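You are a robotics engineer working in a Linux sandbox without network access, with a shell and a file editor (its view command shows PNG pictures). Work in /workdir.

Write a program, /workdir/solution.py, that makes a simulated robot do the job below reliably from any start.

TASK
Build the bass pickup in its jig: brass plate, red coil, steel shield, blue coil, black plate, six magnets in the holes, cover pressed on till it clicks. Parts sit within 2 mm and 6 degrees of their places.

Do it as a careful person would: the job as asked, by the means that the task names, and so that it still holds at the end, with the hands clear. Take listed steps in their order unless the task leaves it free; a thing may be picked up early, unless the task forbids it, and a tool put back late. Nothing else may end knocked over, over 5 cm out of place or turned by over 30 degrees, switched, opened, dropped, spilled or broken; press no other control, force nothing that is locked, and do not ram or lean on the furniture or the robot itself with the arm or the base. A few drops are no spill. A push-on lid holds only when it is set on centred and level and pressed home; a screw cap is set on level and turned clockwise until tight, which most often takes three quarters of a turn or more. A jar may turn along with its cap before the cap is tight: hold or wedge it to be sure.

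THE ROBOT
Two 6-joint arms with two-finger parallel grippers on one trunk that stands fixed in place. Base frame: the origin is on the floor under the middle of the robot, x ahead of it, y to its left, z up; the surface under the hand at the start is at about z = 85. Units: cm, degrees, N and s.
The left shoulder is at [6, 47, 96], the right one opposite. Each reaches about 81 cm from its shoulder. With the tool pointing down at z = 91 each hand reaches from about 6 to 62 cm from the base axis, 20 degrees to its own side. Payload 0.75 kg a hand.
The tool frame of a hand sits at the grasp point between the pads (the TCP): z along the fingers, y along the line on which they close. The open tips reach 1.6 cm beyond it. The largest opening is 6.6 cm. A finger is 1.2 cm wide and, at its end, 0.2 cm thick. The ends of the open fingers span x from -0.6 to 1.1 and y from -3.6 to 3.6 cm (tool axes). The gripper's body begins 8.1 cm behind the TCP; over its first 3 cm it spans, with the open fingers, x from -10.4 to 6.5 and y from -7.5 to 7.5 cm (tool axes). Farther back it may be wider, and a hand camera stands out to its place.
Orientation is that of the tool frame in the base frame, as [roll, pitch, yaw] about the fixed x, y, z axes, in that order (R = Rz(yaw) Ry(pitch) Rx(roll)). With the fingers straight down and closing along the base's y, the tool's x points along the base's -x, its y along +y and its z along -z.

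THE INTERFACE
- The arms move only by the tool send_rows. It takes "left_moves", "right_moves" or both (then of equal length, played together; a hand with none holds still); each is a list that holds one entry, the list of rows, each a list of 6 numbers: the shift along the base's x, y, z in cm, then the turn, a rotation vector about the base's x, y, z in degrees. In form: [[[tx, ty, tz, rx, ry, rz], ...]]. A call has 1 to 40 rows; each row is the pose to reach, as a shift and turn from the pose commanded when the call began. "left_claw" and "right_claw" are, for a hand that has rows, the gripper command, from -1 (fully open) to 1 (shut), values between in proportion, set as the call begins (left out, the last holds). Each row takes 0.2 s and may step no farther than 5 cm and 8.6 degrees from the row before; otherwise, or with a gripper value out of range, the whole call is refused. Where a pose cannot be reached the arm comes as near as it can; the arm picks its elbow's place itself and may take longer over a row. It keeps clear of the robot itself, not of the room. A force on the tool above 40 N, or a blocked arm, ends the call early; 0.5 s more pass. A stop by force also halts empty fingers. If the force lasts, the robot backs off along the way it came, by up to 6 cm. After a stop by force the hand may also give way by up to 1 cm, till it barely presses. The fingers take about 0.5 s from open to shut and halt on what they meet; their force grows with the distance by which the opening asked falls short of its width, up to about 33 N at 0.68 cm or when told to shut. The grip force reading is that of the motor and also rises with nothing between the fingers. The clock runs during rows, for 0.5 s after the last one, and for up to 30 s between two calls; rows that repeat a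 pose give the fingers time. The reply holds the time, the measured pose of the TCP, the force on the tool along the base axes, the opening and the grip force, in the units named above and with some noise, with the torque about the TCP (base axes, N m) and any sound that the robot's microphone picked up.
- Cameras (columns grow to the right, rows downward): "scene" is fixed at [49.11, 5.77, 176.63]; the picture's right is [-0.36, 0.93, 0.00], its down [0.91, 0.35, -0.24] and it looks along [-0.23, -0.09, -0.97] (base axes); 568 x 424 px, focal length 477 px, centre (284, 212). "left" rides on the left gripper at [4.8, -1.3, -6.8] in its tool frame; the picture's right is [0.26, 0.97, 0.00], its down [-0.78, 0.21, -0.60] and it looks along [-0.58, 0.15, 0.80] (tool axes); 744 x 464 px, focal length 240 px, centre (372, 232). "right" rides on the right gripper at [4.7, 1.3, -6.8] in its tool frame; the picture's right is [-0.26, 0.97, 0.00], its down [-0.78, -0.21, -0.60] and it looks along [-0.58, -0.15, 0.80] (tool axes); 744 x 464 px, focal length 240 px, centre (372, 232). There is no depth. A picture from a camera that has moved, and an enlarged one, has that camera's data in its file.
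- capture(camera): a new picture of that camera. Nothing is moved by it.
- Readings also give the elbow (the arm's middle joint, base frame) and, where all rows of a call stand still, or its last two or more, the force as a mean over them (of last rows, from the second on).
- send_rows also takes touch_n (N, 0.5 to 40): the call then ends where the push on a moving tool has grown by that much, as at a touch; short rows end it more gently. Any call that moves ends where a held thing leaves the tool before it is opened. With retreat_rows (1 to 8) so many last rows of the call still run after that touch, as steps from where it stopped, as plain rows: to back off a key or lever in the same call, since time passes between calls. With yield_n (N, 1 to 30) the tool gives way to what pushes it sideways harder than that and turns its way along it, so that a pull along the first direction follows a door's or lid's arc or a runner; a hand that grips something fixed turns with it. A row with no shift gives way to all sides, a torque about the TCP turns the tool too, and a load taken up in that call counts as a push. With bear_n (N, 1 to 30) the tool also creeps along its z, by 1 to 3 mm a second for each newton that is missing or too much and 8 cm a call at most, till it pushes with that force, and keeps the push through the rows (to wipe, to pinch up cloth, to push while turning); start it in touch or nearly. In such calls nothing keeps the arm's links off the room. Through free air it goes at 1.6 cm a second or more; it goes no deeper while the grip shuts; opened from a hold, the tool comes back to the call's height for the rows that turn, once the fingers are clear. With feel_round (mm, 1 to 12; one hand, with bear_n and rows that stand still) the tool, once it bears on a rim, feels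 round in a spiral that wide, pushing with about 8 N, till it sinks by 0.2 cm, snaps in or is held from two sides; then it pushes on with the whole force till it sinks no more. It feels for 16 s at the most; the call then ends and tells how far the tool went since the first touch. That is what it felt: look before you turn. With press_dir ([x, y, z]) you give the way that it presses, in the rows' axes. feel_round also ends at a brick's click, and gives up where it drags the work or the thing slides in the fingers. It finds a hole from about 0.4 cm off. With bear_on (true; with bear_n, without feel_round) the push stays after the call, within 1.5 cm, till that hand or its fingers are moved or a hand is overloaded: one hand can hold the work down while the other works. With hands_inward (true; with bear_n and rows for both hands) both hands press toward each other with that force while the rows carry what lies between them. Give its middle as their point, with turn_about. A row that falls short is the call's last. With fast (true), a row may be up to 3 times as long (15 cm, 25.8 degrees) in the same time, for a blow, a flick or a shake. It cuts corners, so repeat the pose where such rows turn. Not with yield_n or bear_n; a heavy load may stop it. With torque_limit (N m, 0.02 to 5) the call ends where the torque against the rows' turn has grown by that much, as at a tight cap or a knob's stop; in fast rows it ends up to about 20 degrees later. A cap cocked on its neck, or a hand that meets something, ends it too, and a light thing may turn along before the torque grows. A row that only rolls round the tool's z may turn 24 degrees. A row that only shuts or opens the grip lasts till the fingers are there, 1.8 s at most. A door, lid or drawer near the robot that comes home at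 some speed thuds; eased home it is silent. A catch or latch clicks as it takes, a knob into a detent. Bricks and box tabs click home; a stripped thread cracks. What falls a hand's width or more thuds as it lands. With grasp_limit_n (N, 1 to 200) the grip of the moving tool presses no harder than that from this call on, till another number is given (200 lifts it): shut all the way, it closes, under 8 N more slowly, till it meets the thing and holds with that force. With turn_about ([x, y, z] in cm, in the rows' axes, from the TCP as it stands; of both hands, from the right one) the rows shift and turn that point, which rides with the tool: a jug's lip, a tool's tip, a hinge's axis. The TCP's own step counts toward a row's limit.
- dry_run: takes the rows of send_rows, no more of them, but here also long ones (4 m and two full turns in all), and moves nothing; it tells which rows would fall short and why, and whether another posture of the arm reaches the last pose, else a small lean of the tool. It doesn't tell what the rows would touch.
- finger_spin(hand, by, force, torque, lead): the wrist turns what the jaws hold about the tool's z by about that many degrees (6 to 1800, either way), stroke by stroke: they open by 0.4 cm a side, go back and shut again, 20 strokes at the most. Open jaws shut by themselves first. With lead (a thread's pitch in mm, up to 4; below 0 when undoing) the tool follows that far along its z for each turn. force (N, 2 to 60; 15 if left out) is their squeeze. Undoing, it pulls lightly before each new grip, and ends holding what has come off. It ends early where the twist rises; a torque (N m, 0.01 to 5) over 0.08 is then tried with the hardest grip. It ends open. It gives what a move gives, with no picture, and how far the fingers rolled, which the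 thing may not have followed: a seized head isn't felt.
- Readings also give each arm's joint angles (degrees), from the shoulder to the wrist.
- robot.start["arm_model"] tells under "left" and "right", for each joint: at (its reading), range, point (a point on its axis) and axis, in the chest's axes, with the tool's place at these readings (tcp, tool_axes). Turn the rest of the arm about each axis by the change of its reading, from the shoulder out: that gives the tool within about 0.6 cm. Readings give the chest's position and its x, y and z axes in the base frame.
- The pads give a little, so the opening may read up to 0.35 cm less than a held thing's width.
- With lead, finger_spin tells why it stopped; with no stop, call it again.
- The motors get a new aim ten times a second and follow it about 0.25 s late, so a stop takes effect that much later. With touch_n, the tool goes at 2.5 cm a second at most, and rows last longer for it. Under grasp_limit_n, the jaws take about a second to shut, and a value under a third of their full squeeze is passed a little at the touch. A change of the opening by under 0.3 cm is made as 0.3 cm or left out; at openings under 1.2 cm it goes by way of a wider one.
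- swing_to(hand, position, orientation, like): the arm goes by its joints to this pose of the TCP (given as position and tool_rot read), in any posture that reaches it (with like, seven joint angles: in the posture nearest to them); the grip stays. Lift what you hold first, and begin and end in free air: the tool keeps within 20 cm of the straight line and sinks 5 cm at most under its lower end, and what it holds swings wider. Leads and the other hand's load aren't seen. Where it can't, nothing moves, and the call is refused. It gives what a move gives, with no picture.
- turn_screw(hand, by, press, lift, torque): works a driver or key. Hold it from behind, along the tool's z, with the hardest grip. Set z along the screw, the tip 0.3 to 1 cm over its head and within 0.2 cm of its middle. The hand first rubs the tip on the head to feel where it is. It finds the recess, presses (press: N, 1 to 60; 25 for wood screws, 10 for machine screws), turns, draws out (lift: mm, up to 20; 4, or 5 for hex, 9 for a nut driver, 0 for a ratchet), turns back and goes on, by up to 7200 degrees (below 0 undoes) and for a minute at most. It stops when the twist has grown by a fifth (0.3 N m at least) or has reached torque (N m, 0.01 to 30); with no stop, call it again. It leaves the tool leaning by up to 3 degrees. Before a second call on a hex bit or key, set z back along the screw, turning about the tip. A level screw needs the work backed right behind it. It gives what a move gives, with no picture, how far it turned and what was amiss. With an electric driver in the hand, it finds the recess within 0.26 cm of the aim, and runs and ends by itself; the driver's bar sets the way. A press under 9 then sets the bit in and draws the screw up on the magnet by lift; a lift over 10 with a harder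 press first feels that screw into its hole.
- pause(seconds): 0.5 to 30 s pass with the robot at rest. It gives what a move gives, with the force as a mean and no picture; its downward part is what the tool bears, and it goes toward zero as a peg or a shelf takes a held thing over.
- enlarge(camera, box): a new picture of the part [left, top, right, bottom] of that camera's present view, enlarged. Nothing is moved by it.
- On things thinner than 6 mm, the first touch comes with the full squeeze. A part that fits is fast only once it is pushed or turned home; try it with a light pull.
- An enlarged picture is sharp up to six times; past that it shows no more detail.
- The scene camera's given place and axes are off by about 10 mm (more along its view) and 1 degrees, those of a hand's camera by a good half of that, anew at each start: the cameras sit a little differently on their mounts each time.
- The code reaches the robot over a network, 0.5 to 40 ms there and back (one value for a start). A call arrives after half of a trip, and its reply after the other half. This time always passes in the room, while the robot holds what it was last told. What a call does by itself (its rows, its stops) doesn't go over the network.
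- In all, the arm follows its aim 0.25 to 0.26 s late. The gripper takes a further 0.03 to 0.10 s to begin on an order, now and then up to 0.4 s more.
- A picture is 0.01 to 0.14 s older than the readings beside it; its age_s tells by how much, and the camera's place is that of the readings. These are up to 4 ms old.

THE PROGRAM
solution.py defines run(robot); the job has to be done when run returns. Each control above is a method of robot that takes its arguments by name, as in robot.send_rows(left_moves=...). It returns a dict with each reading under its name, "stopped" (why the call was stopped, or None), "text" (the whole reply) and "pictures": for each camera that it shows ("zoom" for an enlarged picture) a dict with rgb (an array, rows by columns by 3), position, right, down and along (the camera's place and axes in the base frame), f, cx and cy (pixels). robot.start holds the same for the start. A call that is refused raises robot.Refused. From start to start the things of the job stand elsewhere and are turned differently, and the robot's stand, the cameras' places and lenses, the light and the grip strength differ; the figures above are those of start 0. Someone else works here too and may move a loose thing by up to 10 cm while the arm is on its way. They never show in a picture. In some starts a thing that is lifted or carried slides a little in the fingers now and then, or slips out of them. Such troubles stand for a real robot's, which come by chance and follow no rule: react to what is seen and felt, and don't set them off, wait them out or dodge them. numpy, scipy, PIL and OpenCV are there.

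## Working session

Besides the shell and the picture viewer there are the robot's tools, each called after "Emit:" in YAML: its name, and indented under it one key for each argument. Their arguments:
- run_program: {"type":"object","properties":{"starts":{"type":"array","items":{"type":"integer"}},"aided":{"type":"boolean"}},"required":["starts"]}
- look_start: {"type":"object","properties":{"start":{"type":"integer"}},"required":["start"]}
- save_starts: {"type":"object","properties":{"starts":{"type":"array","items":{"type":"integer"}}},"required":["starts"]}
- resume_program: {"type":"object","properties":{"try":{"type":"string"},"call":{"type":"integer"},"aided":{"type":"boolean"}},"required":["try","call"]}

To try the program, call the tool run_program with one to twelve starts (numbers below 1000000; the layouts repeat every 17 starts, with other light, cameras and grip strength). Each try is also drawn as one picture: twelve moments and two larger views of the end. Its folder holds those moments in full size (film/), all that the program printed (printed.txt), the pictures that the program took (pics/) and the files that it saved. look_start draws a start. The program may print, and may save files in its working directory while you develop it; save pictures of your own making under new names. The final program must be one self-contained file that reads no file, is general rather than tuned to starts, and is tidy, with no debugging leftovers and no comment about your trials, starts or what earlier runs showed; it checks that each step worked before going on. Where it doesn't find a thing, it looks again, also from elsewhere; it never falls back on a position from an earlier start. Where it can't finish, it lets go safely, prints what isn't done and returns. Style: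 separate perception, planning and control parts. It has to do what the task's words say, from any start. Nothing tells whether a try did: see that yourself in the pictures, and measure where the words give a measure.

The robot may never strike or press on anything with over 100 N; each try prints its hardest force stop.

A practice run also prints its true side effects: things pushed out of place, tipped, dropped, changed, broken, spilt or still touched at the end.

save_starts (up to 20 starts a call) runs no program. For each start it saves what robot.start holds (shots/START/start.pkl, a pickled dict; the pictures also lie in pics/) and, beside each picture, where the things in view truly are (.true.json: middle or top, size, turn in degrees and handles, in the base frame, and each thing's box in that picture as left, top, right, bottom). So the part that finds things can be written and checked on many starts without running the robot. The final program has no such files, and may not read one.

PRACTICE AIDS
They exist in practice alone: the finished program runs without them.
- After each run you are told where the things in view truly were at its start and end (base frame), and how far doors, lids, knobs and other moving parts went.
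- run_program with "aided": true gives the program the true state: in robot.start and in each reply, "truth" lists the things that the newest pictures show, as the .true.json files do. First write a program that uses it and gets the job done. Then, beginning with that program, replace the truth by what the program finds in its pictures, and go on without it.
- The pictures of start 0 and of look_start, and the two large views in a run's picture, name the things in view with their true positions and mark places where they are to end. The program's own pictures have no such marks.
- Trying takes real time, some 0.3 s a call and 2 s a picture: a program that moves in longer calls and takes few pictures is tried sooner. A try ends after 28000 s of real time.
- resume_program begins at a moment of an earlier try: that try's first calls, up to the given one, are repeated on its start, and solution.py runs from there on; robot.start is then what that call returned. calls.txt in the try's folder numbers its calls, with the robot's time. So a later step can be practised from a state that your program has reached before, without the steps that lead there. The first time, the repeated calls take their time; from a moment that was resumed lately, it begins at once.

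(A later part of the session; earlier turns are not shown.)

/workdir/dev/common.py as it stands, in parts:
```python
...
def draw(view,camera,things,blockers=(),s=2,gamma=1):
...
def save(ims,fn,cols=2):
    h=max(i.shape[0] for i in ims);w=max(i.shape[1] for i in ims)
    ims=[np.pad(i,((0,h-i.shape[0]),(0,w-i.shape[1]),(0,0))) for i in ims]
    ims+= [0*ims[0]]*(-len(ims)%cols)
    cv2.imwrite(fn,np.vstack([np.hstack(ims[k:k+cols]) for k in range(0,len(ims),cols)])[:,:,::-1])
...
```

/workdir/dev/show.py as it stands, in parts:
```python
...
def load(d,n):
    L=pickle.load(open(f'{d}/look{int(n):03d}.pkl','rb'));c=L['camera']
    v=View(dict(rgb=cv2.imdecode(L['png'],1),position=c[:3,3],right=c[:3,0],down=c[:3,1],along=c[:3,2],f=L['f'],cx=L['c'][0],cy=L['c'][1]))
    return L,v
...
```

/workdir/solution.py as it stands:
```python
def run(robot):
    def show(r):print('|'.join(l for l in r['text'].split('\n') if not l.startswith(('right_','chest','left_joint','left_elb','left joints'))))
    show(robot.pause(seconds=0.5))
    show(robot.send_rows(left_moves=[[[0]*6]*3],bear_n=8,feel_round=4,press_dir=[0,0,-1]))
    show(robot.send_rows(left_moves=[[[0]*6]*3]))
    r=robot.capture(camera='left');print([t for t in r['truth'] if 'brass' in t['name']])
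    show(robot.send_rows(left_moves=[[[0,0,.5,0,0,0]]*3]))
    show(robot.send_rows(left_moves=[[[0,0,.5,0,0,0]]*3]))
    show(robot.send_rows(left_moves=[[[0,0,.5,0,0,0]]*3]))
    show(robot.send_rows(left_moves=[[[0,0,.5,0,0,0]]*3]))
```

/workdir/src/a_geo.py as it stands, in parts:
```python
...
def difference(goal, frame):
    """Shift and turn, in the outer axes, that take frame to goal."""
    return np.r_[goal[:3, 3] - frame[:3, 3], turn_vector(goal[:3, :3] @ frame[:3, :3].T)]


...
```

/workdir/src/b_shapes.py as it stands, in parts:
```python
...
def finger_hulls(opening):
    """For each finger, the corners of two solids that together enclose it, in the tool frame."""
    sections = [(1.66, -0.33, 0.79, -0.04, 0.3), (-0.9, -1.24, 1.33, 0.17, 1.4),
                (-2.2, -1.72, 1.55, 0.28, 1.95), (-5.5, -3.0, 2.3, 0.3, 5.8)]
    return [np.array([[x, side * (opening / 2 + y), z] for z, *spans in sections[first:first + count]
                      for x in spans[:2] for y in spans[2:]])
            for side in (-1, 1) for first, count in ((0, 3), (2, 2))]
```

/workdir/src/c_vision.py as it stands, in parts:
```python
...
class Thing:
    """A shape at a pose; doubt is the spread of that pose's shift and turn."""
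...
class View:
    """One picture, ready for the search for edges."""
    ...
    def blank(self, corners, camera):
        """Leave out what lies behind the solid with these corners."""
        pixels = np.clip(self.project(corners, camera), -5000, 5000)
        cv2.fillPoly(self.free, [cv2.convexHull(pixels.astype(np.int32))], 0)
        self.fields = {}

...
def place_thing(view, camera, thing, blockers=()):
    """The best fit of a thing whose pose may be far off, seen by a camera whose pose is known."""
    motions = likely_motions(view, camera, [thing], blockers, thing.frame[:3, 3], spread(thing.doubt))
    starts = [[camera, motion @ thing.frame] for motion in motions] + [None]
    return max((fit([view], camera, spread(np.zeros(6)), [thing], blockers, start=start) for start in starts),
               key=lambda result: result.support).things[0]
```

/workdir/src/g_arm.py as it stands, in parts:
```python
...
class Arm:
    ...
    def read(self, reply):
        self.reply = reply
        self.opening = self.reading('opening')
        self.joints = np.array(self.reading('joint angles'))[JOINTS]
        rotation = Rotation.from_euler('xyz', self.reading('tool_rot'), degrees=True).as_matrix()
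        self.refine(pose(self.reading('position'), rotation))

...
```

```bash
cd /workdir && cat src/f_plan.py src/g_arm.py src/h_job.py
```

```text
# ======================================================================================
# Planning: how to hold each thing so that one arm can both take it and set it down.
# ======================================================================================

COMFORTABLE, FARTHEST = 56.0, 58.8  # distances of the wrist from the shoulder
WRIST = np.array([0, 0, -20.0])     # in the tool frame
TIP = np.array([0.23, 0, 1.6])      # the middle of the fingertips, in the tool frame
TIP_HALF_WIDTH = 0.48


@dataclass
class Handling:
    """Heights of a thing's underside above its seat, and where the fingertips take it."""
    level: float      # of the seat above the jig's top
    entry: float      # where it meets the fences, the pins or the holes
    release: float    # where it is let go
    tips: float       # of the fingertips above its underside
    leeway: float     # how far it may be off sideways as it enters


HANDLING = {
    'brass plate': Handling(0.0, FENCE, 0.08, -0.05, 0.035),
    'red coil': Handling(0.3, 2.6, 0.1, 0.25, 0.06),
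    'steel shield': Handling(1.3, 1.6, 0.25, -0.15, 0.06),
    'blue coil': Handling(1.5, 1.4, 0.1, 0.25, 0.06),
    'black plate': Handling(2.5, 0.4, 0.2, -0.12, 0.045),
    'magnet': Handling(0.3, 2.4, 0.75, 2.1, 0.045),
    'cover': Handling(0.3, 2.5, 0.3, 1.3, 0.05),
}


@dataclass
class Grip:
    side: str
    hold: np.ndarray  # the tool's pose in the thing's frame
    take_yaw: float   # the thing looks the same turned by these, where it lies and where it goes
    seat_yaw: float
    cost: float


def pointing_down(position, yaw=0.0, tilt=0.0):
    """A tool pose with the fingers down, their tips swung by the tilt toward the yaw's direction."""
    return pose(position, turn([0, 0, yaw]) @ turn([0, -tilt, 0]) @ np.diag([-1.0, 1, -1]))


def tips_at(position, yaw=0.0, tilt=0.0):
    """The same, with the fingertips' lowest corner at the position's height."""
    return raised(pointing_down(position, yaw, tilt), TIP_HALF_WIDTH * np.sin(np.radians(tilt))) @ pose(-TIP)


def spun(frame, yaw):
    return frame @ flat_pose((0, 0, 0), yaw)


def outward_yaw(frame, shoulder, round_thing):
    """The turn that leaves a thing looking the same and its x pointing most nearly away from the shoulder."""
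    away = frame[:2, 3] - shoulder[:2]
    yaw = wrap(np.degrees(np.arctan2(away[1], away[0])) - yaw_of(frame))
    return yaw if round_thing else 180.0 * (abs(yaw) > 90)


def stretch(tool, shoulder):
    return norm(apply(raised(tool, 2.0), WRIST) - shoulder)


def plan_grip(thing, seat, shoulders):
    """The arm and the least tilted hold that reach both the thing and its seat."""
    magnet, grips = thing.name == 'magnet', []
    for side, shoulder in shoulders.items():
        yaws = [outward_yaw(frame, shoulder, magnet) for frame in (thing.frame, seat)]
        for tilt in range(10 * magnet, 41, 2):
            for back in [0.0] if magnet else [1.5, 2.0, 2.5]:
                hold = tips_at([-back, 0, HANDLING[thing.name].tips], 0, tilt)
                reach = max(stretch(spun(frame, yaw) @ hold, shoulder) for frame, yaw in zip((thing.frame, seat), yaws))
                if reach < FARTHEST:
                    cost = tilt + max(0, tilt - 30) + 4 * back + 8 * max(0.0, reach - COMFORTABLE) + 0.1 * reach
                    grips.append(Grip(side, hold, *yaws, cost))
    return min(grips, key=lambda grip: grip.cost, default=None)


# ======================================================================================
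# Control: one arm with soft, sticking joints and readings that are somewhat off.
# ======================================================================================

JOINTS = [0, 1, 3, 4, 5, 6]
# How far a joint's aim has to lead it before it slides, toward lower and toward higher angles.
PLAY = np.array([[-0.15, -1.45, -0.33, -0.1, -0.13, -0.18], [0.15, 0.9, 0.33, 0.1, 0.13, 0.18]])
FULL_OPENING = 6.6


class Trouble(Exception):
    """A step did not work out."""


class Kinematics:
    def __init__(self, model, chest):
        self.zero = np.array(model['at'])[JOINTS]
        self.range = np.array(model['range'])[JOINTS]
        self.points = apply(chest, model['point'])[JOINTS]
        axes = np.array(model['axis'])[JOINTS] @ chest[:3, :3].T
        self.axes = axes / np.linalg.norm(axes, axis=1)[:, None]
        self.home = chest @ pose(model['tcp'], Rotation.from_matrix(np.array(model['tool_axes']).T).as_matrix())
        self.shoulder = self.points[1]

    def forward(self, joints):
        """The tool's pose, and its shift and turn for one degree of each joint."""
        frame, axes, points = np.eye(4), [], []
        for axis, point, angle in zip(self.axes, self.points, joints - self.zero):
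            axes.append(frame[:3, :3] @ axis)
            points.append(apply(frame, point))
            rotation = turn(axis * angle)
            frame = frame @ pose(point - rotation @ point, rotation)
        frame = frame @ self.home
        return frame, np.c_[np.radians(np.cross(axes, frame[:3, 3] - np.array(points))), axes].T

    def solve(self, goal, joints):
        """The joint angles near the given ones that bring the tool to the goal, or None."""
        joints = np.array(joints, float)
        for _ in range(60):
            frame, jacobian = self.forward(joints)
            error = difference(goal, frame)
            if norm(error) < 1e-3:
                return joints if np.all((joints > self.range[:, 0]) & (joints < self.range[:, 1])) else None
            step = np.linalg.solve(jacobian.T @ jacobian + 1e-6 * np.eye(6), jacobian.T @ error)
            joints += step / max(1, np.abs(step).max() / 15)
        return None


class Calibration:
    """Kalman filter for how the true tool pose differs from the one that is read.

    Its state holds an offset for each joint, a fixed shift, and a shift and turn that hold only nearby.
    """

    NEARBY = np.array([0.12, 0.12, 0.1, 0.5, 0.5, 0.4])

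    def __init__(self, kinematics):
        self.kinematics = kinematics
        self.state = np.zeros(15)
        self.covariance = spread(np.r_[1.5, 0.6, 0.8, 3.0, 3.0, 3.0, 2.2, 2.2, 0.6, self.NEARBY])

    def tool(self, joints):
        frame, jacobian = self.kinematics.forward(joints + self.state[:6])
        return moved(frame, self.state[9:] + np.r_[self.state[6:9], 0, 0, 0]), jacobian

    def joints(self, tool, near):
        goal = moved(tool, -self.state[9:] - np.r_[self.state[6:9], 0, 0, 0])
        joints = self.kinematics.solve(goal, near + self.state[:6])
        return None if joints is None else joints - self.state[:6]

    def travelled(self, joint_change):
        keep = np.r_[np.ones(9), np.full(6, np.exp(-norm(joint_change) / 60))]
        self.state *= keep
        self.covariance = self.covariance * np.outer(keep, keep)
        self.covariance[9:, 9:] += spread(self.NEARBY) * (1 - keep[-1] ** 2)

    def camera(self, joints, mount):
        """The pose expected of a camera on the tool, its covariance, and its change with the state."""
        tool, jacobian = self.tool(joints)
        camera = tool @ mount
        lever = np.eye(6)
        lever[:3, 3:] = np.radians(np.cross(np.eye(3), camera[:3, 3] - tool[:3, 3])).T
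        slopes = lever @ np.c_[jacobian, np.eye(6)[:, :3], np.eye(6)]
        return camera, slopes @ self.covariance @ slopes.T + spread(np.repeat([0.01, 0.05], 3)), slopes

    def learn(self, joints, mount, result):
        camera, covariance, slopes = self.camera(joints, mount)
        gain = self.covariance @ slopes.T @ np.linalg.inv(covariance)
        for _ in range(2):
            self.state += gain @ difference(result.camera, camera)
            camera = self.tool(joints)[0] @ mount
        self.covariance -= gain @ (covariance - result.covariance) @ gain.T


class Arm:
    """Moves the true tool, making up for the play of the joints."""

    def __init__(self, robot, side):
        self.robot, self.side = robot, side
        chest = pose(robot.start['chest position'], np.array(robot.start['chest axes']).T)
        self.kinematics = Kinematics(robot.start['arm_model'][side], chest)
        self.calibration = Calibration(self.kinematics)
        self.read(robot.start)
        self.aim = self.joints.copy()  # the joint angles of the commanded pose
        self.lead = np.zeros(6)        # where each aim lies within its joint's play
        self.heard = ''

    @property
    def tool(self):
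        return self.calibration.tool(self.joints)[0]

    def reading(self, name):
        return self.reply[f'{self.side}_{name}']

    def read(self, reply):
        self.reply = reply
        self.opening = self.reading('opening')
        self.joints = np.array(self.reading('joint angles'))[JOINTS]
        rotation = Rotation.from_euler('xyz', self.reading('tool_rot'), degrees=True).as_matrix()
        self.refine(pose(self.reading('position'), rotation))

    def refine(self, read_pose):
        """Fit the joint angles to the tool pose, which is read more finely than they are."""
        self.read_pose = read_pose
        frame, jacobian = self.kinematics.forward(self.joints)
        weights = np.repeat([8.0, 1.0], 3)
        weighted, error = weights[:, None] * jacobian, weights * difference(read_pose, frame)
        self.joints = self.joints + np.linalg.solve(weighted.T @ weighted + 0.3 * np.eye(6), weighted.T @ error)

    def send(self, aims, opening=None, **options):
        """Run through the aims, given as joint angles; tells whether the call ran to its end."""
        before, origin = self.joints, self.kinematics.forward(self.aim)[0]
        rows = [difference(self.kinematics.forward(aim)[0], origin).tolist() for aim in aims]
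        options[f'{self.side}_moves'] = [rows]
        if opening is not None:
            options[f'{self.side}_claw'] = float(np.clip(1 - 2 * opening / FULL_OPENING, -1, 1))
        self.read(self.robot.send_rows(**options))
        self.heard += self.reply['text']
        self.calibration.travelled(self.joints - before)
        if self.reply['stopped'] or 'out of reach' in self.reply['text']:
            self.aim = self.joints + np.clip(self.aim - before - self.lead, -1.5, 1.5)
            self.lead = np.zeros(6)
            return False
        pushed, slid = aims[-1] - self.aim, self.joints - before
        self.lead = np.clip(self.lead + pushed - slid * ((np.abs(slid) < 0.1) | (slid * pushed < 0)), *PLAY)
        self.aim = aims[-1]
        return True

    def grip(self, opening, rows=3, **options):
        return self.send([self.aim] * rows, opening, **options)

    def path(self, goals, pace):
        """Joint angles along straight lines through the goals, drawn in where they are out of reach."""
        path, start = [self.joints], self.tool
        for goal in goals:
            change = difference(goal, start)
            count = int(np.ceil(max(norm(change[:3]) / pace, norm(change[3:]) / 6.5, 1e-6)))
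            for share in np.arange(1, count + 1) / count:
                frame = moved(start, change * share)
                inward = self.kinematics.shoulder - apply(frame, WRIST)
                excess = max(0.0, 1 - FARTHEST / norm(inward))
                joints = self.calibration.joints(moved(frame, excess * inward * [1, 1, 0]), path[-1])
                if joints is None:
                    raise Trouble(f'the {self.side} hand cannot get there')
                path.append(joints)
            start = goal
        return path

    def move(self, *goals, opening=None, pace=3.0):
        """Go through the goals, arriving within a millimetre or two once the arm's sag there is known."""
        path, aims = self.path(goals, pace), []
        sag, lead = self.aim - self.joints - self.lead, self.lead
        for here, there in zip(path, path[1:]):
            change = there - here
            wanted = np.where(np.abs(change) > 0.04, np.where(change > 0, PLAY[1], PLAY[0]), lead)
            if abs(wanted[1] - lead[1]) > 0.5:
                aims.append(here + sag + np.r_[lead[0], wanted[1], lead[2:]])
            lead = wanted
            aims.append(there + sag + lead)
        aims.append(aims[-1])
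        for first in range(0, len(aims), 40):
            if not self.send(aims[first:first + 40], opening):
                return False
        self.lead = lead
        return True

    def slide(self, point, goal, pace=0.5):
        """Bring a point of the tool to the goal by shifts alone, which the arm follows more finely than turns."""
        joints, aim, lead, aims = self.joints, self.aim, self.lead, []
        start = apply(self.tool, point)
        count = int(np.ceil(norm(goal - start) / pace + 1e-6))
        for share in np.arange(1, count + 1) / count:
            tool, jacobian = self.calibration.tool(joints)
            response = jacobian[:3] + np.radians(np.cross(jacobian[3:].T, tool[:3, :3] @ point)).T
            wanted = start + share * (goal - start) - apply(tool, point)
            commanded, jacobian = self.kinematics.forward(aim)
            per_shift = np.linalg.inv(jacobian)[:, :3]
            shift = wanted.copy()
            for _ in range(80):
                strained = lead + per_shift @ shift
                shift += 0.4 * (wanted - response @ (strained - np.clip(strained, *PLAY)))
            after = self.kinematics.solve(moved(commanded, shift), aim)
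            if after is None:
                raise Trouble(f'the {self.side} hand cannot get there')
            strained = lead + after - aim
            aim, lead = after, np.clip(strained, *PLAY)
            joints = joints + strained - lead
            aims.append(aim)
        return self.send(aims + [aim])


# ======================================================================================
# The job.
# ======================================================================================

LAYERS = ('brass plate', 'red coil', 'steel shield', 'blue coil', 'black plate')
CRUISE = BENCH + 7.5  # nothing on the way reaches up to this height


class Job:
    def __init__(self, robot):
        self.robot = robot
        self.arms = {side: Arm(robot, side) for side in ('left', 'right')}
        self.eyes = {side: Eye(robot, arm) for side, arm in self.arms.items()}
        self.shoulders = {side: arm.kinematics.shoulder for side, arm in self.arms.items()}
        self.side = None  # the hand that is over the bench
        self.parts, self.magnets, self.things = {}, [], []

    @property
    def arm(self):
        return self.arms[self.side]

    @property
    def eye(self):
        return self.eyes[self.side]

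    def look(self, *focus):
        return self.eye.look(self.things, focus)

    def parking(self, side, out=42):
        return pointing_down([27, np.sign(self.shoulders[side][1]) * out, BENCH + 21])

    def use(self, side):
        """Leave the room over the bench to this hand, or to none."""
        if self.side not in (None, side):
            self.travel(self.parking(self.side), opening=FULL_OPENING)
        self.side = side

    def travel(self, goal, opening=None):
        """Go up, across and down."""
        start = self.arm.tool
        below = apply(self.eye.held.frame, [0, 0, 0]) if self.eye.held else TIP
        over = [raised(frame, max(0.0, CRUISE - apply(frame, below)[2])) for frame in (start, goal)]
        self.arm.move(*over, goal, opening=opening)

    def prepare(self):
        for side, arm in self.arms.items():
            eye = self.eyes[side]
            for out in (24, 33, 42):
                arm.move(self.parking(side, out))
                eye.views.append(eye.capture())
            if not eye.find_mount():
                raise Trouble(f'the {side} camera does not show its fingers')
        self.parts = take_stock(View(self.robot.capture(camera='scene')['pictures']['scene']))
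        for thing in self.parts.values():
            thing.doubt = ROUGH
        rack = self.parts['magnet rack']
        self.magnets = [Thing('magnet', rack.frame @ pose(socket), ROUGH * [1, 1, 0, 0, 0, 0]) for socket in SOCKETS]
        self.things = list(self.parts.values()) + self.magnets
        jig = self.parts['jig']
        for side in self.arms:
            self.use(side)
            aside = np.sign(self.shoulders[side][1]) * 4
            for offset, height in (((0, aside), 17), ((4, aside), 12)):
                self.travel(pointing_down([*(jig.frame[:2, 3] + offset), BENCH + height], 0, 10))
                if not self.look(jig):
                    raise Trouble('lost')
            jig.doubt = np.zeros(6)

    def settle(self, local, goal, leeway, turn_leeway=99.0, depth_leeway=0.15, tries=6):
        """Steer a frame that rides on the tool to the goal, by the readings."""
        arm = self.arm
        for _ in range(tries):
            error = difference(goal, arm.tool @ local)
            if norm(error[:2]) < leeway and abs(error[2]) < depth_leeway and norm(error[3:] * [0.6, 0.6, 1]) < turn_leeway:
                return True
            target = raised(goal, -error[2]) if 0 < error[2] < depth_leeway else goal
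            if norm(error[3:] * [0.6, 0.6, 1]) > turn_leeway:
                arm.move(target @ inverse(local), pace=1.0)
            else:
                arm.slide(local[:3, 3], target[:3, 3])
        return False

    def take(self, thing, grip):
        arm, eye = self.arm, self.eye
        width, height = thing.shape.size[1], thing.shape.size[2]
        thing.frame = spun(thing.frame, grip.take_yaw)
        clear = max(0.4, thing.shape.blocks[0][1][2] - HANDLING[thing.name].tips)
        local = inverse(grip.hold)
        self.travel(raised(thing.frame @ grip.hold, clear + 5.5), opening=FULL_OPENING)
        self.look(thing)
        arm.move(raised(thing.frame @ grip.hold, clear + 2.5), opening=width + 1.6)
        self.look(thing)
        self.settle(local, raised(thing.frame, clear + 1.2), 0.3, 1.0, 0.5, tries=3)
        self.settle(local, raised(thing.frame, clear + 0.3), 0.15, depth_leeway=0.3, tries=3)
        self.look(thing)
        self.settle(local, raised(thing.frame, 0.15), 0.15, tries=3)
        self.settle(local, thing.frame, 0.15, depth_leeway=0.04)
        arm.grip(0, rows=4)
        self.things.remove(thing)
        eye.held = Thing(thing.name, inverse(arm.tool) @ thing.frame, GRASPED)
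        arm.slide(TIP, apply(arm.tool, TIP) + [0, 0, 2.0])

    def put(self, thing, seat_of, grip):
        arm, eye, held = self.arm, self.eye, self.eye.held
        handling = HANDLING[thing.name]

        def goal(height):
            return raised(spun(seat_of(), grip.seat_yaw), height)

        self.travel(goal(handling.entry + 4.0) @ inverse(held.frame))
        self.look()
        arm.move(goal(handling.entry + 2.0) @ inverse(held.frame))
        self.look()
        self.settle(held.frame, goal(handling.entry + 1.2), 0.2, 0.5, 0.5)
        self.settle(held.frame, goal(handling.entry + 0.4), 0.1, depth_leeway=0.2)
        self.look()
        self.settle(held.frame, goal(handling.entry + 0.15), handling.leeway, depth_leeway=0.1, tries=8)
        for height in np.linspace(handling.entry - 0.25, handling.release, int(np.ceil((handling.entry - handling.release) / 0.6)) + 1):
            arm.slide(held.frame[:3, 3], goal(height)[:3, 3])
        self.settle(held.frame, goal(handling.release), 0.3, depth_leeway=0.08, tries=2)
        self.look()
        arm.grip(thing.shape.size[1] + 0.7)
        eye.held = None
        thing.frame, thing.doubt = goal(0), np.array([0.1, 0.1, 0.2, 1.0, 1.0, 0.5])
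        self.things.append(thing)
        arm.slide(TIP, apply(arm.tool, TIP) + [0, 0, 2.0])
        arm.move(raised(arm.tool, 2.5), opening=FULL_OPENING)
        self.look(thing)
        thing.frame = flat_pose([*thing.frame[:2, 3], goal(0)[2, 3]], yaw_of(thing.frame))
        thing.doubt = AT_REST

    def transfer(self, thing, seat_of):
        grip = plan_grip(thing, seat_of(), self.shoulders)
        self.use(grip.side)
        self.take(thing, grip)
        self.put(thing, seat_of, grip)

    def seat(self, name, along=0.0):
        if name == 'brass plate':
            return raised(self.parts['jig'].frame, JIG_TOP)
        base = self.parts['black plate' if name == 'magnet' else 'brass plate']
        frame = base.frame @ pose([along, 0, 0])
        return raised(frame, BENCH + JIG_TOP + HANDLING[name].level - frame[2, 3])

    def build(self):
        self.prepare()
        for name in LAYERS:
            self.transfer(self.parts[name], lambda: self.seat(name))
        for magnet, along in zip(self.magnets, HOLES):
            self.transfer(magnet, lambda: self.seat('magnet', along))
        self.transfer(self.parts['cover'], lambda: self.seat('cover'))
        self.use(None)


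def run(robot):
    Job(robot).build()
```

```bash
cd /workdir && cat src/d_scene.py dev/build.sh dev/hooks.py dev/only.py dev/show.py dev/common.py
```

```text
# ======================================================================================
# Perception, part 2: finding a thing anywhere on the bench, by its outline and colour.
# ======================================================================================

PLAN_CORNER, PLAN_SIZE, PLAN_SCALE = np.array([14.0, -52.0]), np.array([58, 100]), 4
# The ranges of warmth (red over blue) and rosiness (red and blue over green) of each top.
TINTS = {
    'jig': ((0.08, 0.6), (-0.2, 0.1)),
    'magnet rack': ((0.1, 0.6), (-0.15, 0.15)),
    'cover': ((0.0, 0.3), (-0.25, 0.02)),
    'blue coil': ((-1.0, -0.2), (-0.15, 0.25)),
    'red coil': ((0.15, 1.0), (0.11, 1.0)),
    'brass plate': ((0.06, 1.0), (-1.0, -0.02)),
    'black plate': ((-0.15, 0.25), (-0.08, 0.09)),
    'steel shield': ((-0.13, 0.16), (-0.08, 0.08)),
}
FURNISHINGS = ('jig', 'magnet rack')


def plan_of(view, camera, height):
    """The edges in the level plane at that height, as if seen from straight above."""
    cells = np.mgrid[:PLAN_SIZE[0] * PLAN_SCALE, :PLAN_SIZE[1] * PLAN_SCALE].T
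    pixels = view.project(np.dstack([PLAN_CORNER + cells / PLAN_SCALE, np.full(cells.shape[:2], height)]), camera)
    shown = cv2.erode(view.shows(pixels).astype(np.uint8), np.ones((3, 3), np.uint8))
    return edge_field(edge_contrast(view.sample(view.rgb, pixels)) * shown[..., None], 0.6)


def candidates(view, camera, shape, foot, count=12):
    """The level poses at which the shape's top edges match best, each with its score."""
    edges = shape.edges[(shape.edges[:, 11] == 0) & (np.abs(shape.edges[:, 10] - 1) < 0.5)]
    lengthwise = np.abs(edges[:, 3]) > 0.9999
    weights = np.where(lengthwise, 0.4 / lengthwise.sum(), 0.6 / np.sum(~lengthwise))[:, None]
    half = int(np.hypot(edges[:, 0], edges[:, 1]).max() * PLAN_SCALE) + 2
    plan = np.pad(plan_of(view, camera, foot + np.median(edges[:, 2])), ((half, half), (half, half), (0, 0)))
    yaws, scores = np.arange(0, 180, 110 // max(half, 25)), []
    for yaw in yaws:
        rotation = turn([0, 0, yaw])[:2, :2]
        cells = np.round(edges[:, :2] @ rotation.T * PLAN_SCALE).astype(int) + half
        template = np.zeros((2 * half + 1, 2 * half + 1, 2), np.float32)
        np.add.at(template, (cells[:, 1], cells[:, 0]), weights * doubled(edges[:, 6:8] @ rotation.T))
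        scores.append(cv2.matchTemplate(plan, template, cv2.TM_CCORR))
    best, turned, found = np.max(scores, axis=0), np.argmax(scores, axis=0), []
    for _ in range(count):
        _, score, _, (column, row) = cv2.minMaxLoc(best)
        place = PLAN_CORNER + np.array([column, row]) / PLAN_SCALE
        found.append((score, flat_pose([*place, foot], yaws[turned[row, column]])))
        cv2.circle(best, (column, row), int(2.5 * PLAN_SCALE), -1, -1)
    return found


def colours_along(view, camera, thing, across):
    """Warmth, rosiness and brightness along two lines, that far to each side of the thing's middle."""
    length, height = thing.shape.size[0], thing.shape.blocks[0][1][2]
    points = [[x, side * across, height] for x in np.linspace(-0.4, 0.4, 16) * length for side in (-1, 1)]
    pixels = view.project(apply(thing.frame, points), camera)
    red, green, blue = view.sample(view.rgb, pixels[None])[0, view.shows(pixels)].astype(float).T
    brightness = np.max([red, green, blue], axis=0)
    return (red - blue) / (brightness + 40), (red - 2 * green + blue) / (brightness + 40), brightness


def likeness(view, camera, thing):
    """How far the colours on a thing and around it are as they should be, from 0 to 1."""
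    warmth, rosiness, _ = colours_along(view, camera, thing, 0.97)
    if len(warmth) < 8:
        return 0.0
    (coldest, warmest), (greenest, rosiest) = TINTS[thing.name]
    share = np.mean((coldest < warmth) & (warmth < warmest) & (greenest < rosiness) & (rosiness < rosiest))
    if thing.name in FURNISHINGS:
        around = colours_along(view, camera, thing, thing.shape.size[1] / 2 + 0.8)[0]
        share *= np.mean(np.r_[around < np.median(warmth) - 0.1, 1])
    return share


def covers(thing, point, margin=0.0):
    """Whether the point lies over or under the thing."""
    return bool(np.all(np.abs(apply(inverse(thing.frame), point)[:2]) < thing.shape.size[:2] / 2 + margin))


def side_by_side(thing, other):
    relative = inverse(other.frame) @ thing.frame
    return abs(relative[0, 3]) < 2.5 and abs(relative[1, 3]) < 34 and abs(wrap(yaw_of(relative), 180)) < 10


def search(view, camera, name, feet, taken):
    """What looks most like the named thing, resting at one of these heights and on nothing taken."""
    best, least = None, 0.2
    for foot in feet:
        for score, frame in candidates(view, camera, SHAPES[name], foot):
            thing = Thing(name, frame, (0.3, 0.3, 0, 0, 0, 2))
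            if any(side_by_side(thing, other) for other in taken if other.name not in FURNISHINGS):
                score *= 1.5  # parts most likely still lie in a row in their rack
            if score > least and not any(covers(other, frame[:3, 3], 1.0) for other in taken):
                thing = fit([view], camera, spread(np.zeros(6)), [thing], reaches=(2, 1.5)).things[0]
                score *= likeness(view, camera, thing)
                if score > least:
                    best, least = thing, score
                    best.merit = score
    return best


def take_stock(view):
    """The jig, the magnet rack and the parts that a scene picture shows."""
    found = {}
    for name in TINTS:
        thing = search(view, view.camera, name, [BENCH + RAIL_TOP * (name not in FURNISHINGS)], found.values())
        if thing:
            found[name] = thing
    greys = ('black plate', 'steel shield')
    if all(name in found for name in greys):
        plates = sorted(map(found.get, greys), key=lambda plate: colours_along(view, view.camera, plate, 0.97)[2].mean())
        found.update({name: Thing(name, plate.frame) for name, plate in zip(greys, plates)})
    return found
#!/bin/bash
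# usage: dev/build.sh [extra files appended]
cd /workdir; cat src/*.py "$@" > solution.py; python -m py_compile solution.py && wc -l solution.py


# ---- dev hooks ----
import pickle,os
np.set_printoptions(precision=2,suppress=True,linewidth=220)
LOG=[];NL=[0];TRUTH=[None];KEEP=True
def _draw(view,camera,things,im=None,s=2):
    if im is None: im=cv2.resize(view.rgb,None,fx=s,fy=s,interpolation=cv2.INTER_CUBIC)
    for t in things:
        e=visible_edges(view,camera,t,list(things))
        if not len(e[0]): continue
        pts,off,w,_=measure(view,camera,t.frame,e,2)
        for p,o,ww in zip(view.project(pts,camera),off,w/e[2]):
            cv2.circle(im,(int((p[0]*s-.5)*16),int((p[1]*s-.5)*16)),12,(0,255,0) if abs(o)<1 and ww>.3 else (255,0,255),-1,cv2.LINE_AA,4)
    return im
_look=Eye.look
def look(self,things,focus=(),**k):
    pre=dict(things=[(t.name,t.frame,t.doubt) for t in things],focus=[things.index(f) for f in focus if f in things],held=self.held and (self.held.name,self.held.frame,self.held.doubt),state=self.arm.calibration.state.copy(),cov=self.arm.calibration.covariance.copy(),mount=self.mount,given=self.given,side=self.arm.side,opening=self.arm.opening)
    st=self.arm.calibration.state.copy()
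    ok=_look(self,things,focus,**k);NL[0]+=1
    a=self.arm;now=a.tool;s2=a.calibration.state;a.calibration.state=st;was=a.tool;a.calibration.state=s2
    s='  L%d %s ok=%d d=%s'%(NL[0],a.side[0],ok,difference(now,was))
    s+=' '+' '.join('%s:%d/%d'%(t.name[:3],t.seen,100*t.support) for t in things if t.seen>100 and(t.support<.6 or t.name=='jig') or t in focus)
    if self.held:s+=' held %d/%d %s'%(self.held.seen,100*self.held.support,difference(self.held.frame,pre['held'][1]))
    for t in focus:
        if t in things:s+=' moved %s'%difference(t.frame,pre['things'][things.index(t)][1])
    print(s)
    v=self.view
    if KEEP:
        pre.update(q=a.joints,n=NL[0],png=cv2.imencode('.png',v.rgb)[1],camera=v.camera,f=v.focal,c=v.centre,post=[(t.name,t.frame) for t in things],postheld=self.held and self.held.frame,tool=a.tool,truth=TRUTH[0])
        pickle.dump(pre,open('look%03d.pkl'%NL[0],'wb'))
    return ok
Eye.look=look
_send=Arm.send
def send(self,aims,opening=None,**o):
    b=(self.aim.copy(),self.joints.copy(),self.lead.copy());r=_send(self,aims,opening,**o)
    LOG.append(dict(side=self.side,before=b,aims=np.array(aims),q=self.joints,lead=self.lead,f=self.reading('force'),m=self.reading('torque'),t=self.reply['time'],text=self.reply['text']))
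    if not r or o or 'click' in self.reply['text'] or 'thud' in self.reply['text']:print('  !!',o,self.reply['stopped'],'|'.join(l for l in self.reply['text'].split('\n') if not l.startswith(('left_','right_','chest','time'))))
    if opening==0:print('  shut: opening %.2f force %.1f'%(self.opening,self.reading('grasp_force')))
    return r
Arm.send=send
_settle=Job.settle
def settle(self,local,goal,*a,**k):
    n=len(LOG);e0=difference(goal,self.arm.tool@local);r=_settle(self,local,goal,*a,**k)
    print('  settle',a,'n=%d'%(len(LOG)-n),r,e0,'->',difference(goal,self.arm.tool@local));return r
Job.settle=settle
def _wrap(name):
    f=getattr(Job,name)
    def g(self,*a,**k):
        print('==',name,*[x.name if isinstance(x,Thing) else '%s tilt %.0f'%(x.side,180-lean_of(x.hold)) if isinstance(x,Grip) else '' for x in a],'call',len(LOG)+NL[0],'t=%d'%max(x.reply['time'] for x in self.arms.values()));return f(self,*a,**k)
    setattr(Job,name,g)
for n in ('take','put'):_wrap(n)
class Proxy:
    def __init__(s,r):s.r=r;s.start=r.start;s.Refused=r.Refused
    def __getattr__(s,n):
        def f(**k):
            o=getattr(s.r,n)(**k)
            if n=='capture':TRUTH[0]=o.get('truth')
            return o
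        return f
_run=run
def run(robot):
    try:_run(Proxy(robot))
    finally:pickle.dump(LOG,open('log.pkl','wb'))
def build(self):
    self.prepare()
    for name in LAYERS[:2]:
        self.transfer(self.parts[name], lambda: self.seat(name))
    self.use(None)
Job.build=build
# usage: show.py rundir n n n ... [crop=x0,y0,x1,y1] [s=scale] [raw]
exec(open('dev/common.py').read());exec(src('a','b','c','d','e'))
def load(d,n):
    L=pickle.load(open(f'{d}/look{int(n):03d}.pkl','rb'));c=L['camera']
    v=View(dict(rgb=cv2.imdecode(L['png'],1),position=c[:3,3],right=c[:3,0],down=c[:3,1],along=c[:3,2],f=L['f'],cx=L['c'][0],cy=L['c'][1]))
    return L,v
if __name__=='__main__' and len(sys.argv)>2:
    d=sys.argv[1];ims=[];opt=dict(a.split('=') for a in sys.argv[2:] if '=' in a);s=int(opt.get('s',1))
    x0,y0,x1,y1=map(int,opt.get('crop','0,0,744,464').split(','))
    for n in [a for a in sys.argv[2:] if a.isdigit()]:
        L,v=load(d,n);cam=L['tool']@L['mount']
        for h in finger_hulls(L['opening']):v.blank(h,L['mount'])
        W=[Thing(a,f) for a,f in L['post']]
        if 'raw' in sys.argv: im=cv2.resize(v.rgb,None,fx=s,fy=s,interpolation=cv2.INTER_CUBIC)
        else:
            if L['held']:
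                h=Thing(L['held'][0],L['tool']@L['postheld']);ih=draw(v,cam,[h],s=s)
                for c in block_corners(h):v.blank(c,cam)
            im=draw(v,cam,W,s=s)
            if L['held']:m=np.any(ih!=draw(v,cam,[],s=s),axis=2);im[m]=ih[m]
        im=np.ascontiguousarray(im[y0*s:y1*s,x0*s:x1*s]);cv2.putText(im,n,(4,16),0,.6,(255,255,0),2);ims.append(im)
    save(ims,'dev/a.png',int(opt.get('cols',2)))
import sys,pickle,json,time,glob
def src(*names):
    return '\n'.join(open(f).read() for n in names for f in sorted(glob.glob('/workdir/src/%s*.py'%n)))
def draw(view,camera,things,blockers=(),s=2,gamma=1):
    im=cv2.resize((255*(view.rgb/255.)**gamma).astype(np.uint8),None,fx=s,fy=s,interpolation=cv2.INTER_CUBIC)
    for t in things:
        e=visible_edges(view,camera,t,list(things)+list(blockers))
        if not len(e[0]): continue
        pts,off,w,_=measure(view,camera,t.frame,e,2)
        for p,o,ww in zip(view.project(pts,camera),off,w/e[2]):
            c=(0,255,0) if abs(o)<1 and ww>.3 else (255,0,255)
            cv2.circle(im,(int((p[0]*s-.5)*16),int((p[1]*s-.5)*16)),12,c,-1,cv2.LINE_AA,4)
    return im
def save(ims,fn,cols=2):
    h=max(i.shape[0] for i in ims);w=max(i.shape[1] for i in ims)
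    ims=[np.pad(i,((0,h-i.shape[0]),(0,w-i.shape[1]),(0,0))) for i in ims]
    ims+= [0*ims[0]]*(-len(ims)%cols)
    cv2.imwrite(fn,np.vstack([np.hstack(ims[k:k+cols]) for k in range(0,len(ims),cols)])[:,:,::-1])
def truth(i):
    T={}
    for c in ['scene','left','right']:
        for t in json.load(open(f'/workdir/shots/{i}/pics/000_{c}.true.json'))['things']: T[(t['name'],tuple(t['centre']))]=t
    out=[]
    for t in T.values():
        n={'pole magnet':'magnet','pickup cover':'cover','pickup parts rack':'parts rack'}.get(t['name'],t['name'])
        if n in SHAPES: out.append(Thing(n,flat_pose([t['centre'][0],t['centre'][1],t['foot_top_z'][0]],t['yaw'])))
    return out
```

```bash
cd /workdir && ls runs && ls runs/012_start0 runs/013_start0 | head -80 && cat runs/012_start0/printed.txt | cut -c1-260 && cat dev/t7.py dev/an12.py dev/t4.py
```

```text
002_start0
003_start0
004_start0
005_start0
006_start1
007_start2
008_start0
009_start3
010_start3
010_start8
011_start17
011_start18
011_start19
011_start20
011_start21
011_start22
011_start23
011_start24
011_start25
011_start26
011_start27
011_start28
012_start0
013_start0
014_start0
runs/012_start0:
calls.txt
film
film.png
log.pkl
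look001.pkl
look002.pkl
look003.pkl
look004.pkl
look005.pkl
look006.pkl
look007.pkl
look008.pkl
look009.pkl
look010.pkl
look011.pkl
look012.pkl
look013.pkl
look014.pkl
look015.pkl
look016.pkl
look017.pkl
look018.pkl
look019.pkl
look020.pkl
pics
printed.txt
solution.py

runs/013_start0:
calls.txt
film
film.png
pics
printed.txt
solution.py
z.pkl
  L1 l ok=1 d=[-1.95  0.47 -0.05 -1.01  0.07 -1.65] jig:748/86 moved [ 0.14 -0.04  0.    0.   -0.   -0.18]
  L2 l ok=1 d=[-0.07  0.04  0.02 -0.03 -0.02 -0.01] jig:605/91 moved [-0.    0.   -0.    0.    0.   -0.07]
  L3 r ok=1 d=[-1.36  1.02 -0.2  -2.45 -3.78 -3.25] jig:839/94 moved [-0. -0.  0. -0. -0. -0.]
  L4 r ok=1 d=[ 0.    0.02  0.05 -0.04 -0.26  0.06] jig:548/93 moved [ 0. -0.  0. -0.  0.  0.]
== take brass plate left tilt 10 call 16 t=41
  L5 l ok=1 d=[-0.01  0.01 -0.06  0.06 -0.03  0.  ] bra:782/88 moved [-0.1  -0.02 -0.   -0.   -0.   -0.12]
  L6 l ok=1 d=[ 0.02 -0.01  0.2  -0.12 -0.14 -0.  ] bra:775/76 moved [ 0.01  0.    0.    0.   -0.    0.02]
  settle (0.3, 1.0, 0.5) n=1 True [ 0.12 -0.34  0.85 -1.34 -1.28 -0.15] -> [ 0.06  0.06  0.34 -0.69 -0.48  0.  ]
  settle (0.15,) n=2 True [ 0.06  0.06 -0.56 -0.69 -0.48  0.  ] -> [ 0.08  0.04  0.04 -0.13 -0.1  -0.02]
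  L7 l ok=1 d=[-0.03  0.01 -0.16  0.12  0.06  0.  ] bra:1022/72 moved [ 0.01  0.01  0.    0.   -0.   -0.05]
  settle (0.15,) n=2 True [ 0.11  0.04 -0.32 -0.25 -0.16 -0.07] -> [ 0.06  0.06  0.07  0.06  0.05 -0.14]
  settle (0.15,) n=2 True [ 0.06  0.06 -0.08  0.06  0.05 -0.14] -> [ 0.02 -0.02  0.02  0.03  0.12 -0.15]
  shut: opening 3.34 force 33.4
== put brass plate  left tilt 10 call 30 t=59
  L8 l ok=1 d=[ 0.19 -0.15 -0.   -0.14 -0.3   0.09] jig:363/90 held 927/80 [-0.04  0.04 -0.05  0.31 -0.83  0.11]
  L9 l ok=1 d=[ 0.01 -0.03  0.03 -0.03 -0.02  0.01] jig:458/90 bla:107/52 held 932/79 [-0.   -0.01 -0.01 -0.01 -0.06 -0.  ]
  settle (0.2, 0.5, 0.5) n=2 True [-0.04 -0.05 -0.98  0.2  -0.15  0.21] -> [ 0.    0.16  0.18  0.34  0.53 -0.04]
  settle (0.1,) n=2 True [ 0.    0.16 -0.62  0.34  0.53 -0.04] -> [ 0.01  0.1  -0.04  0.26  0.51 -0.02]
  L10 l ok=1 d=[ 0.03 -0.01  0.01 -0.02  0.01 -0.04] jig:683/88 held 932/81 [ 0.   -0.01  0.    0.06  0.05  0.01]
  settle (0.035,) n=3 True [ 0.09 -0.06 -0.25  0.04  0.35  0.09] -> [-0.02  0.02  0.02 -0.19  0.12 -0.1 ]
  settle (0.3,) n=2 False [-0.11  0.07 -0.28  0.22  0.47 -0.18] -> [-0.13  0.08 -0.26  0.8   0.86 -0.26]
  L11 l ok=1 d=[-0.02 -0.01 -0.    0.02  0.02 -0.04] jig:775/84 held 920/85 [-0.   -0.01  0.01  0.92  1.31  0.01]
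  L12 l ok=1 d=[ 0.03 -0.03 -0.03 -0.01 -0.13  0.01] jig:869/87 bra:680/77 moved [ 0.04  0.05 -0.   -0.15  0.16  0.58]
== take red coil right tilt 10 call 52 t=87
  L13 r ok=1 d=[ 0.13 -0.01  0.12 -0.17 -0.11  0.06] red:1390/86 moved [-0.01  0.   -0.    0.    0.    0.1 ]
  L14 r ok=1 d=[-0.    0.01 -0.   -0.01 -0.12  0.07] red:1567/88 moved [-0.   -0.    0.    0.    0.   -0.01]
  settle (0.3, 1.0, 0.5) n=1 True [ 0.06  0.04 -0.83  0.33  0.12 -0.11] -> [ 0.03 -0.06 -0.07 -0.22  0.51 -0.11]
  settle (0.15,) n=2 True [ 0.03 -0.06 -0.97 -0.22  0.51 -0.11] -> [ 0.05 -0.03  0.25 -0.66  0.83 -0.24]
  L15 r ok=1 d=[ 0.02 -0.03  0.02  0.11 -0.07  0.  ] red:1707/89 moved [-0.    0.    0.    0.    0.    0.04]
  settle (0.15,) n=2 True [ 0.03 -0.   -0.67 -0.8   0.88 -0.22] -> [-0.07 -0.06 -0.12 -1.29  1.22 -0.16]
  settle (0.15,) n=6 False [-0.07 -0.06 -0.27 -1.29  1.22 -0.16] -> [-0.06 -0.06 -0.1  -1.31  1.26 -0.13]
  shut: opening 2.58 force 32.3
== put red coil  right tilt 10 call 70 t=109
  L16 r ok=1 d=[ 0.02 -0.2  -0.05 -0.8  -0.23 -0.25] jig:299/97 bra:285/57 held 1612/84 [ 0.01  0.02  0.05 -0.02  0.23  0.06]
  L17 r ok=1 d=[ 0.03 -0.12 -0.05 -0.03 -0.03  0.11] jig:333/89 held 1580/87 [ 0.    0.   -0.01 -0.05 -0.02 -0.  ]
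  settle (0.2, 0.5, 0.5) n=3 True [ 0.2   0.09 -0.31  0.08 -0.27 -0.33] -> [-0.07  0.03 -0.49 -0.18  0.42 -0.3 ]
  settle (0.1,) n=2 True [-0.07  0.03 -1.29 -0.18  0.42 -0.3 ] -> [-0.05 -0.03 -0.06 -0.45  0.66 -0.44]
  L18 r ok=1 d=[ 0.02 -0.02  0.03 -0.01 -0.07 -0.05] jig:331/92 held 1577/87 [ 0.    0.   -0.   -0.03 -0.02 -0.  ]
  settle (0.06,) n=5 True [-0.04 -0.17 -0.36 -0.64  0.76 -0.48] -> [-0.03 -0.03 -0.05 -0.14  0.35 -0.35]
  settle (0.3,) n=2 False [ 0.02  0.01 -0.37 -0.83  0.57 -0.62] -> [-0.02 -0.1  -0.28 -1.11  0.64 -0.53]
  L19 r ok=1 d=[ 0.06 -0.13  0.02 -0.09 -0.06 -0.01] jig:542/90 held 1580/85 [-0.01  0.   -0.01 -0.   -0.29  0.06]
  L20 r ok=1 d=[-0.06  0.01 -0.08 -0.04 -0.02  0.04] jig:660/93 red:1457/84 moved [-0.03  0.02  0.4   1.62  0.27 -0.04]
import sys;sys.argv=sys.argv[:1];exec(open('dev/show.py').read())
np.set_printoptions(precision=2,suppress=True,linewidth=220)
ims=[]
for n in (8,9,10,11):
    L,v=load('runs/012_start0',n)
    for h in finger_hulls(L['opening']):v.blank(h,L['mount'])
    t=place_thing(v,L['mount'],Thing('brass plate',L['postheld'],GRASPED));jig=dict(L['post'])['jig']
    W=inverse(jig)@L['tool']@t.frame
    print(n,t.seen,t.support,difference(t.frame,L['postheld']),t.doubt,apply(W,[[6.6,0,0],[-6.6,0,0]]).ravel())
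    ims.append(draw(v,L['mount'],[t],s=3)[100:1100,900:1500])
save(ims,'dev/a.png',4)
exec(open('dev/common.py').read());exec(src('a','b','c','f','g'))
np.set_printoptions(precision=2,suppress=True,linewidth=220,sign=' ',floatmode='fixed')
class Rb:pass
rb=Rb();rb.start=pickle.load(open('shots/0/start.pkl','rb'));K={s:Arm(rb,s).kinematics for s in('left','right')}
L=pickle.load(open(sys.argv[1]+'/log.pkl','rb'))
for i,e in list(enumerate(L))[int(sys.argv[2]):int(sys.argv[3])]:
    T,J=K[e['side']].forward(e['q']);f=np.array(e['f']);tau=J.T@np.r_[f*.573,e['m']+np.cross(-T[:3,2]*.2,f)]
    a0,q0,l0=e['before'];k=[0,1,2,4]
    print('%2d'%i,e['side'][0],'%2d'%len(e['aims']),'da',(e['aims'][-1]-a0)[k],'dq',(e['q']-q0)[k],'a-q',(e['aims'][-1]-e['q']),'lead',e['lead'][1:3],'tau',tau[k])
exec(open('dev/common.py').read());exec(src('a','b','c','d'))
np.set_printoptions(precision=2,suppress=True,linewidth=200)
for i in range(17,29):
    o=pickle.load(open(f'runs/011_start{i}/out.pkl','rb'));v=View(o['scene']);W={t.name:t for t in truth(i%17)};t0=time.time()
    F=take_stock(v)
    ns=[n for n in F if n in W];E=np.array([F[n].frame[:2,3]-W[n].frame[:2,3] for n in ns]);m=np.median(E,0)
    print(i,len(F),m,'res %.2f'%np.abs(E-m).max(),'yaw',np.array([wrap(yaw_of(F[n].frame)-yaw_of(W[n].frame),180) for n in ns]).round(0),np.array([getattr(t,'merit',0) for t in F.values()]),'jig',F['jig'].frame[:2,3]-m,'%.0f'%yaw_of(F['jig'].frame),'%.1fs'%(time.time()-t0))
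```

View /workdir/start0/pics/000_scene.png

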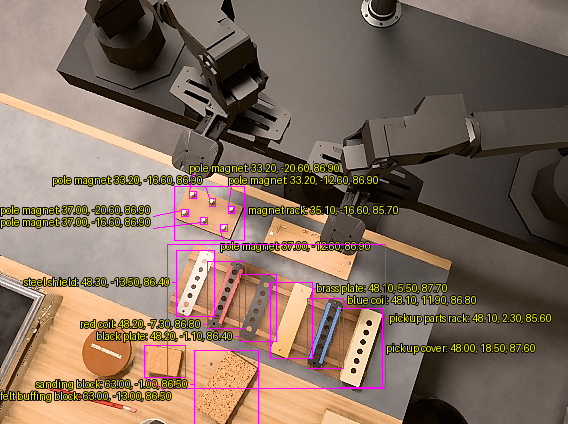

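```bash
cd /workdir && cat dev/t6.py; cat runs/013_start0/solution.py | tail -20; python - <<'E'
import pickle
Z=pickle.load(open('runs/013_start0/z.pkl','rb'))
print(type(Z))
for z in Z: print({k:(v if k!='rgb' else v.shape) for k,v in z.items()})
E
```

```text
exec(open('dev/common.py').read());exec(src('a','b','c','d','f','g'))
np.set_printoptions(precision=2,suppress=True,linewidth=200)
class Rb:pass
ims=[]
for i in range(17,29):
    o=pickle.load(open(f'runs/011_start{i}/out.pkl','rb'));rb=Rb();rb.start=o['start']
    F=take_stock(View(o['scene']))
    for side in('left','right'):
        P=o['fingers'][side];vs=[View(p) for p in P];t0=time.time()
        given=inverse(pose(P[1]['pos'],Rotation.from_euler('xyz',P[1]['rot'],degrees=True).as_matrix()))@vs[1].camera
        fing=Thing('f',np.eye(4),shape=finger_shape(P[1]['opening']))
        r=max((place_camera(vs[:k+1][::-1][::-1] if 0 else vs[k:]+vs[:k],given,spread([.5,.5,.5,.5,.5,.5]),[fing]) for k in range(2)),key=lambda r:r.support)
        s='%d %5s f%d '%(i,side,vs[0].focal)+str(given[:3,3])+' %.2f '%r.support+str(difference(r.camera,given))+' %.1fs'%(time.time()-t0)
        arm=Arm(rb,side);arm.calibration.covariance[6:8,6:8]=np.eye(2)*2.2**2
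        v=vs[1]
        for h in finger_hulls(P[1]['opening']):v.blank(cv2.convexHull(v.project(h,r.camera).astype(np.float32)))
        cam,cov,_=arm.calibration.camera(P[1]['q'],r.camera);t0=time.time()
        W=[Thing(n,t.frame,(0,)*6 if n=='jig' else (.4,.4,0,0,0,2)) for n,t in F.items()]
        w=place_camera([v],cam,cov,W)
        print(s,'| %.2f %d'%(w.support,w.score),difference(w.camera,cam),'%.1fs'%(time.time()-t0))
        if i<23:ims.append(cv2.resize(draw(v,w.camera,w.things),None,fx=.4,fy=.4,interpolation=cv2.INTER_AREA))
save(ims,'dev/a.png',3)
import pickle
def run(robot):
    P=[]
    for b in ([340,10,500,110],[350,80,510,180],[280,250,440,350]):
        P.append(dict(robot.enlarge(camera='left',box=b)['pictures']['zoom']))
    pickle.dump(P,open('z.pkl','wb'))
<class 'list'>
{'position': array([33.35, 11.75, 94.84]), 'right': array([ 0.9616,  0.2722, -0.0351]), 'down': array([ 0.2163, -0.6729,  0.7075]), 'along': array([ 0.169 , -0.6879, -0.7059]), 'f': 1112.4, 'cx': 149.3, 'cy': 1030.1, 'age_s': 0.072, 'rgb': (464, 744, 3)}
{'position': array([33.35, 11.75, 94.84]), 'right': array([ 0.9616,  0.2722, -0.0351]), 'down': array([ 0.2163, -0.6729,  0.7075]), 'along': array([ 0.169 , -0.6879, -0.7059]), 'f': 1112.4, 'cx': 102.9, 'cy': 705.3, 'age_s': 0.102, 'rgb': (464, 744, 3)}
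{'position': array([33.35, 11.75, 94.84]), 'right': array([ 0.9616,  0.2722, -0.035 ]), 'down': array([ 0.2163, -0.6729,  0.7075]), 'along': array([ 0.169 , -0.6879, -0.7059]), 'f': 1112.4, 'cx': 427.7, 'cy': -83.5, 'age_s': 0.099, 'rgb': (464, 744, 3)}
```

```bash
cd /workdir && cat > dev/t8.py <<'E'
import sys;sys.argv=sys.argv[:1];exec(open('dev/show.py').read())
np.set_printoptions(precision=3,suppress=True,linewidth=220)
L,v=load('runs/012_start0',10)
Z=pickle.load(open('runs/013_start0/z.pkl','rb'));vs=[View(z) for z in Z]
for w in vs+[v]:
    for h in finger_hulls(L['opening']):w.blank(h,L['mount'])
t=place_thing(v,L['mount'],Thing('brass plate',L['postheld'],GRASPED))
print(t.support)
t2=fit(vs,L['mount'],KNOWN,[Thing('brass plate',t.frame,GRASPED)],reaches=(8,6,4,3,2)).things[0]
print(t2.support,difference(t2.frame,t.frame))
save([draw(w,L['mount'],[t2],s=1) for w in vs]+[w.rgb for w in vs],'dev/a.png',3)
E
python dev/t8.py
```

```text
0.7137893098430336
0.4953618785247257 [ 0.02  -0.001 -0.048 -0.152  0.039  0.068]
```

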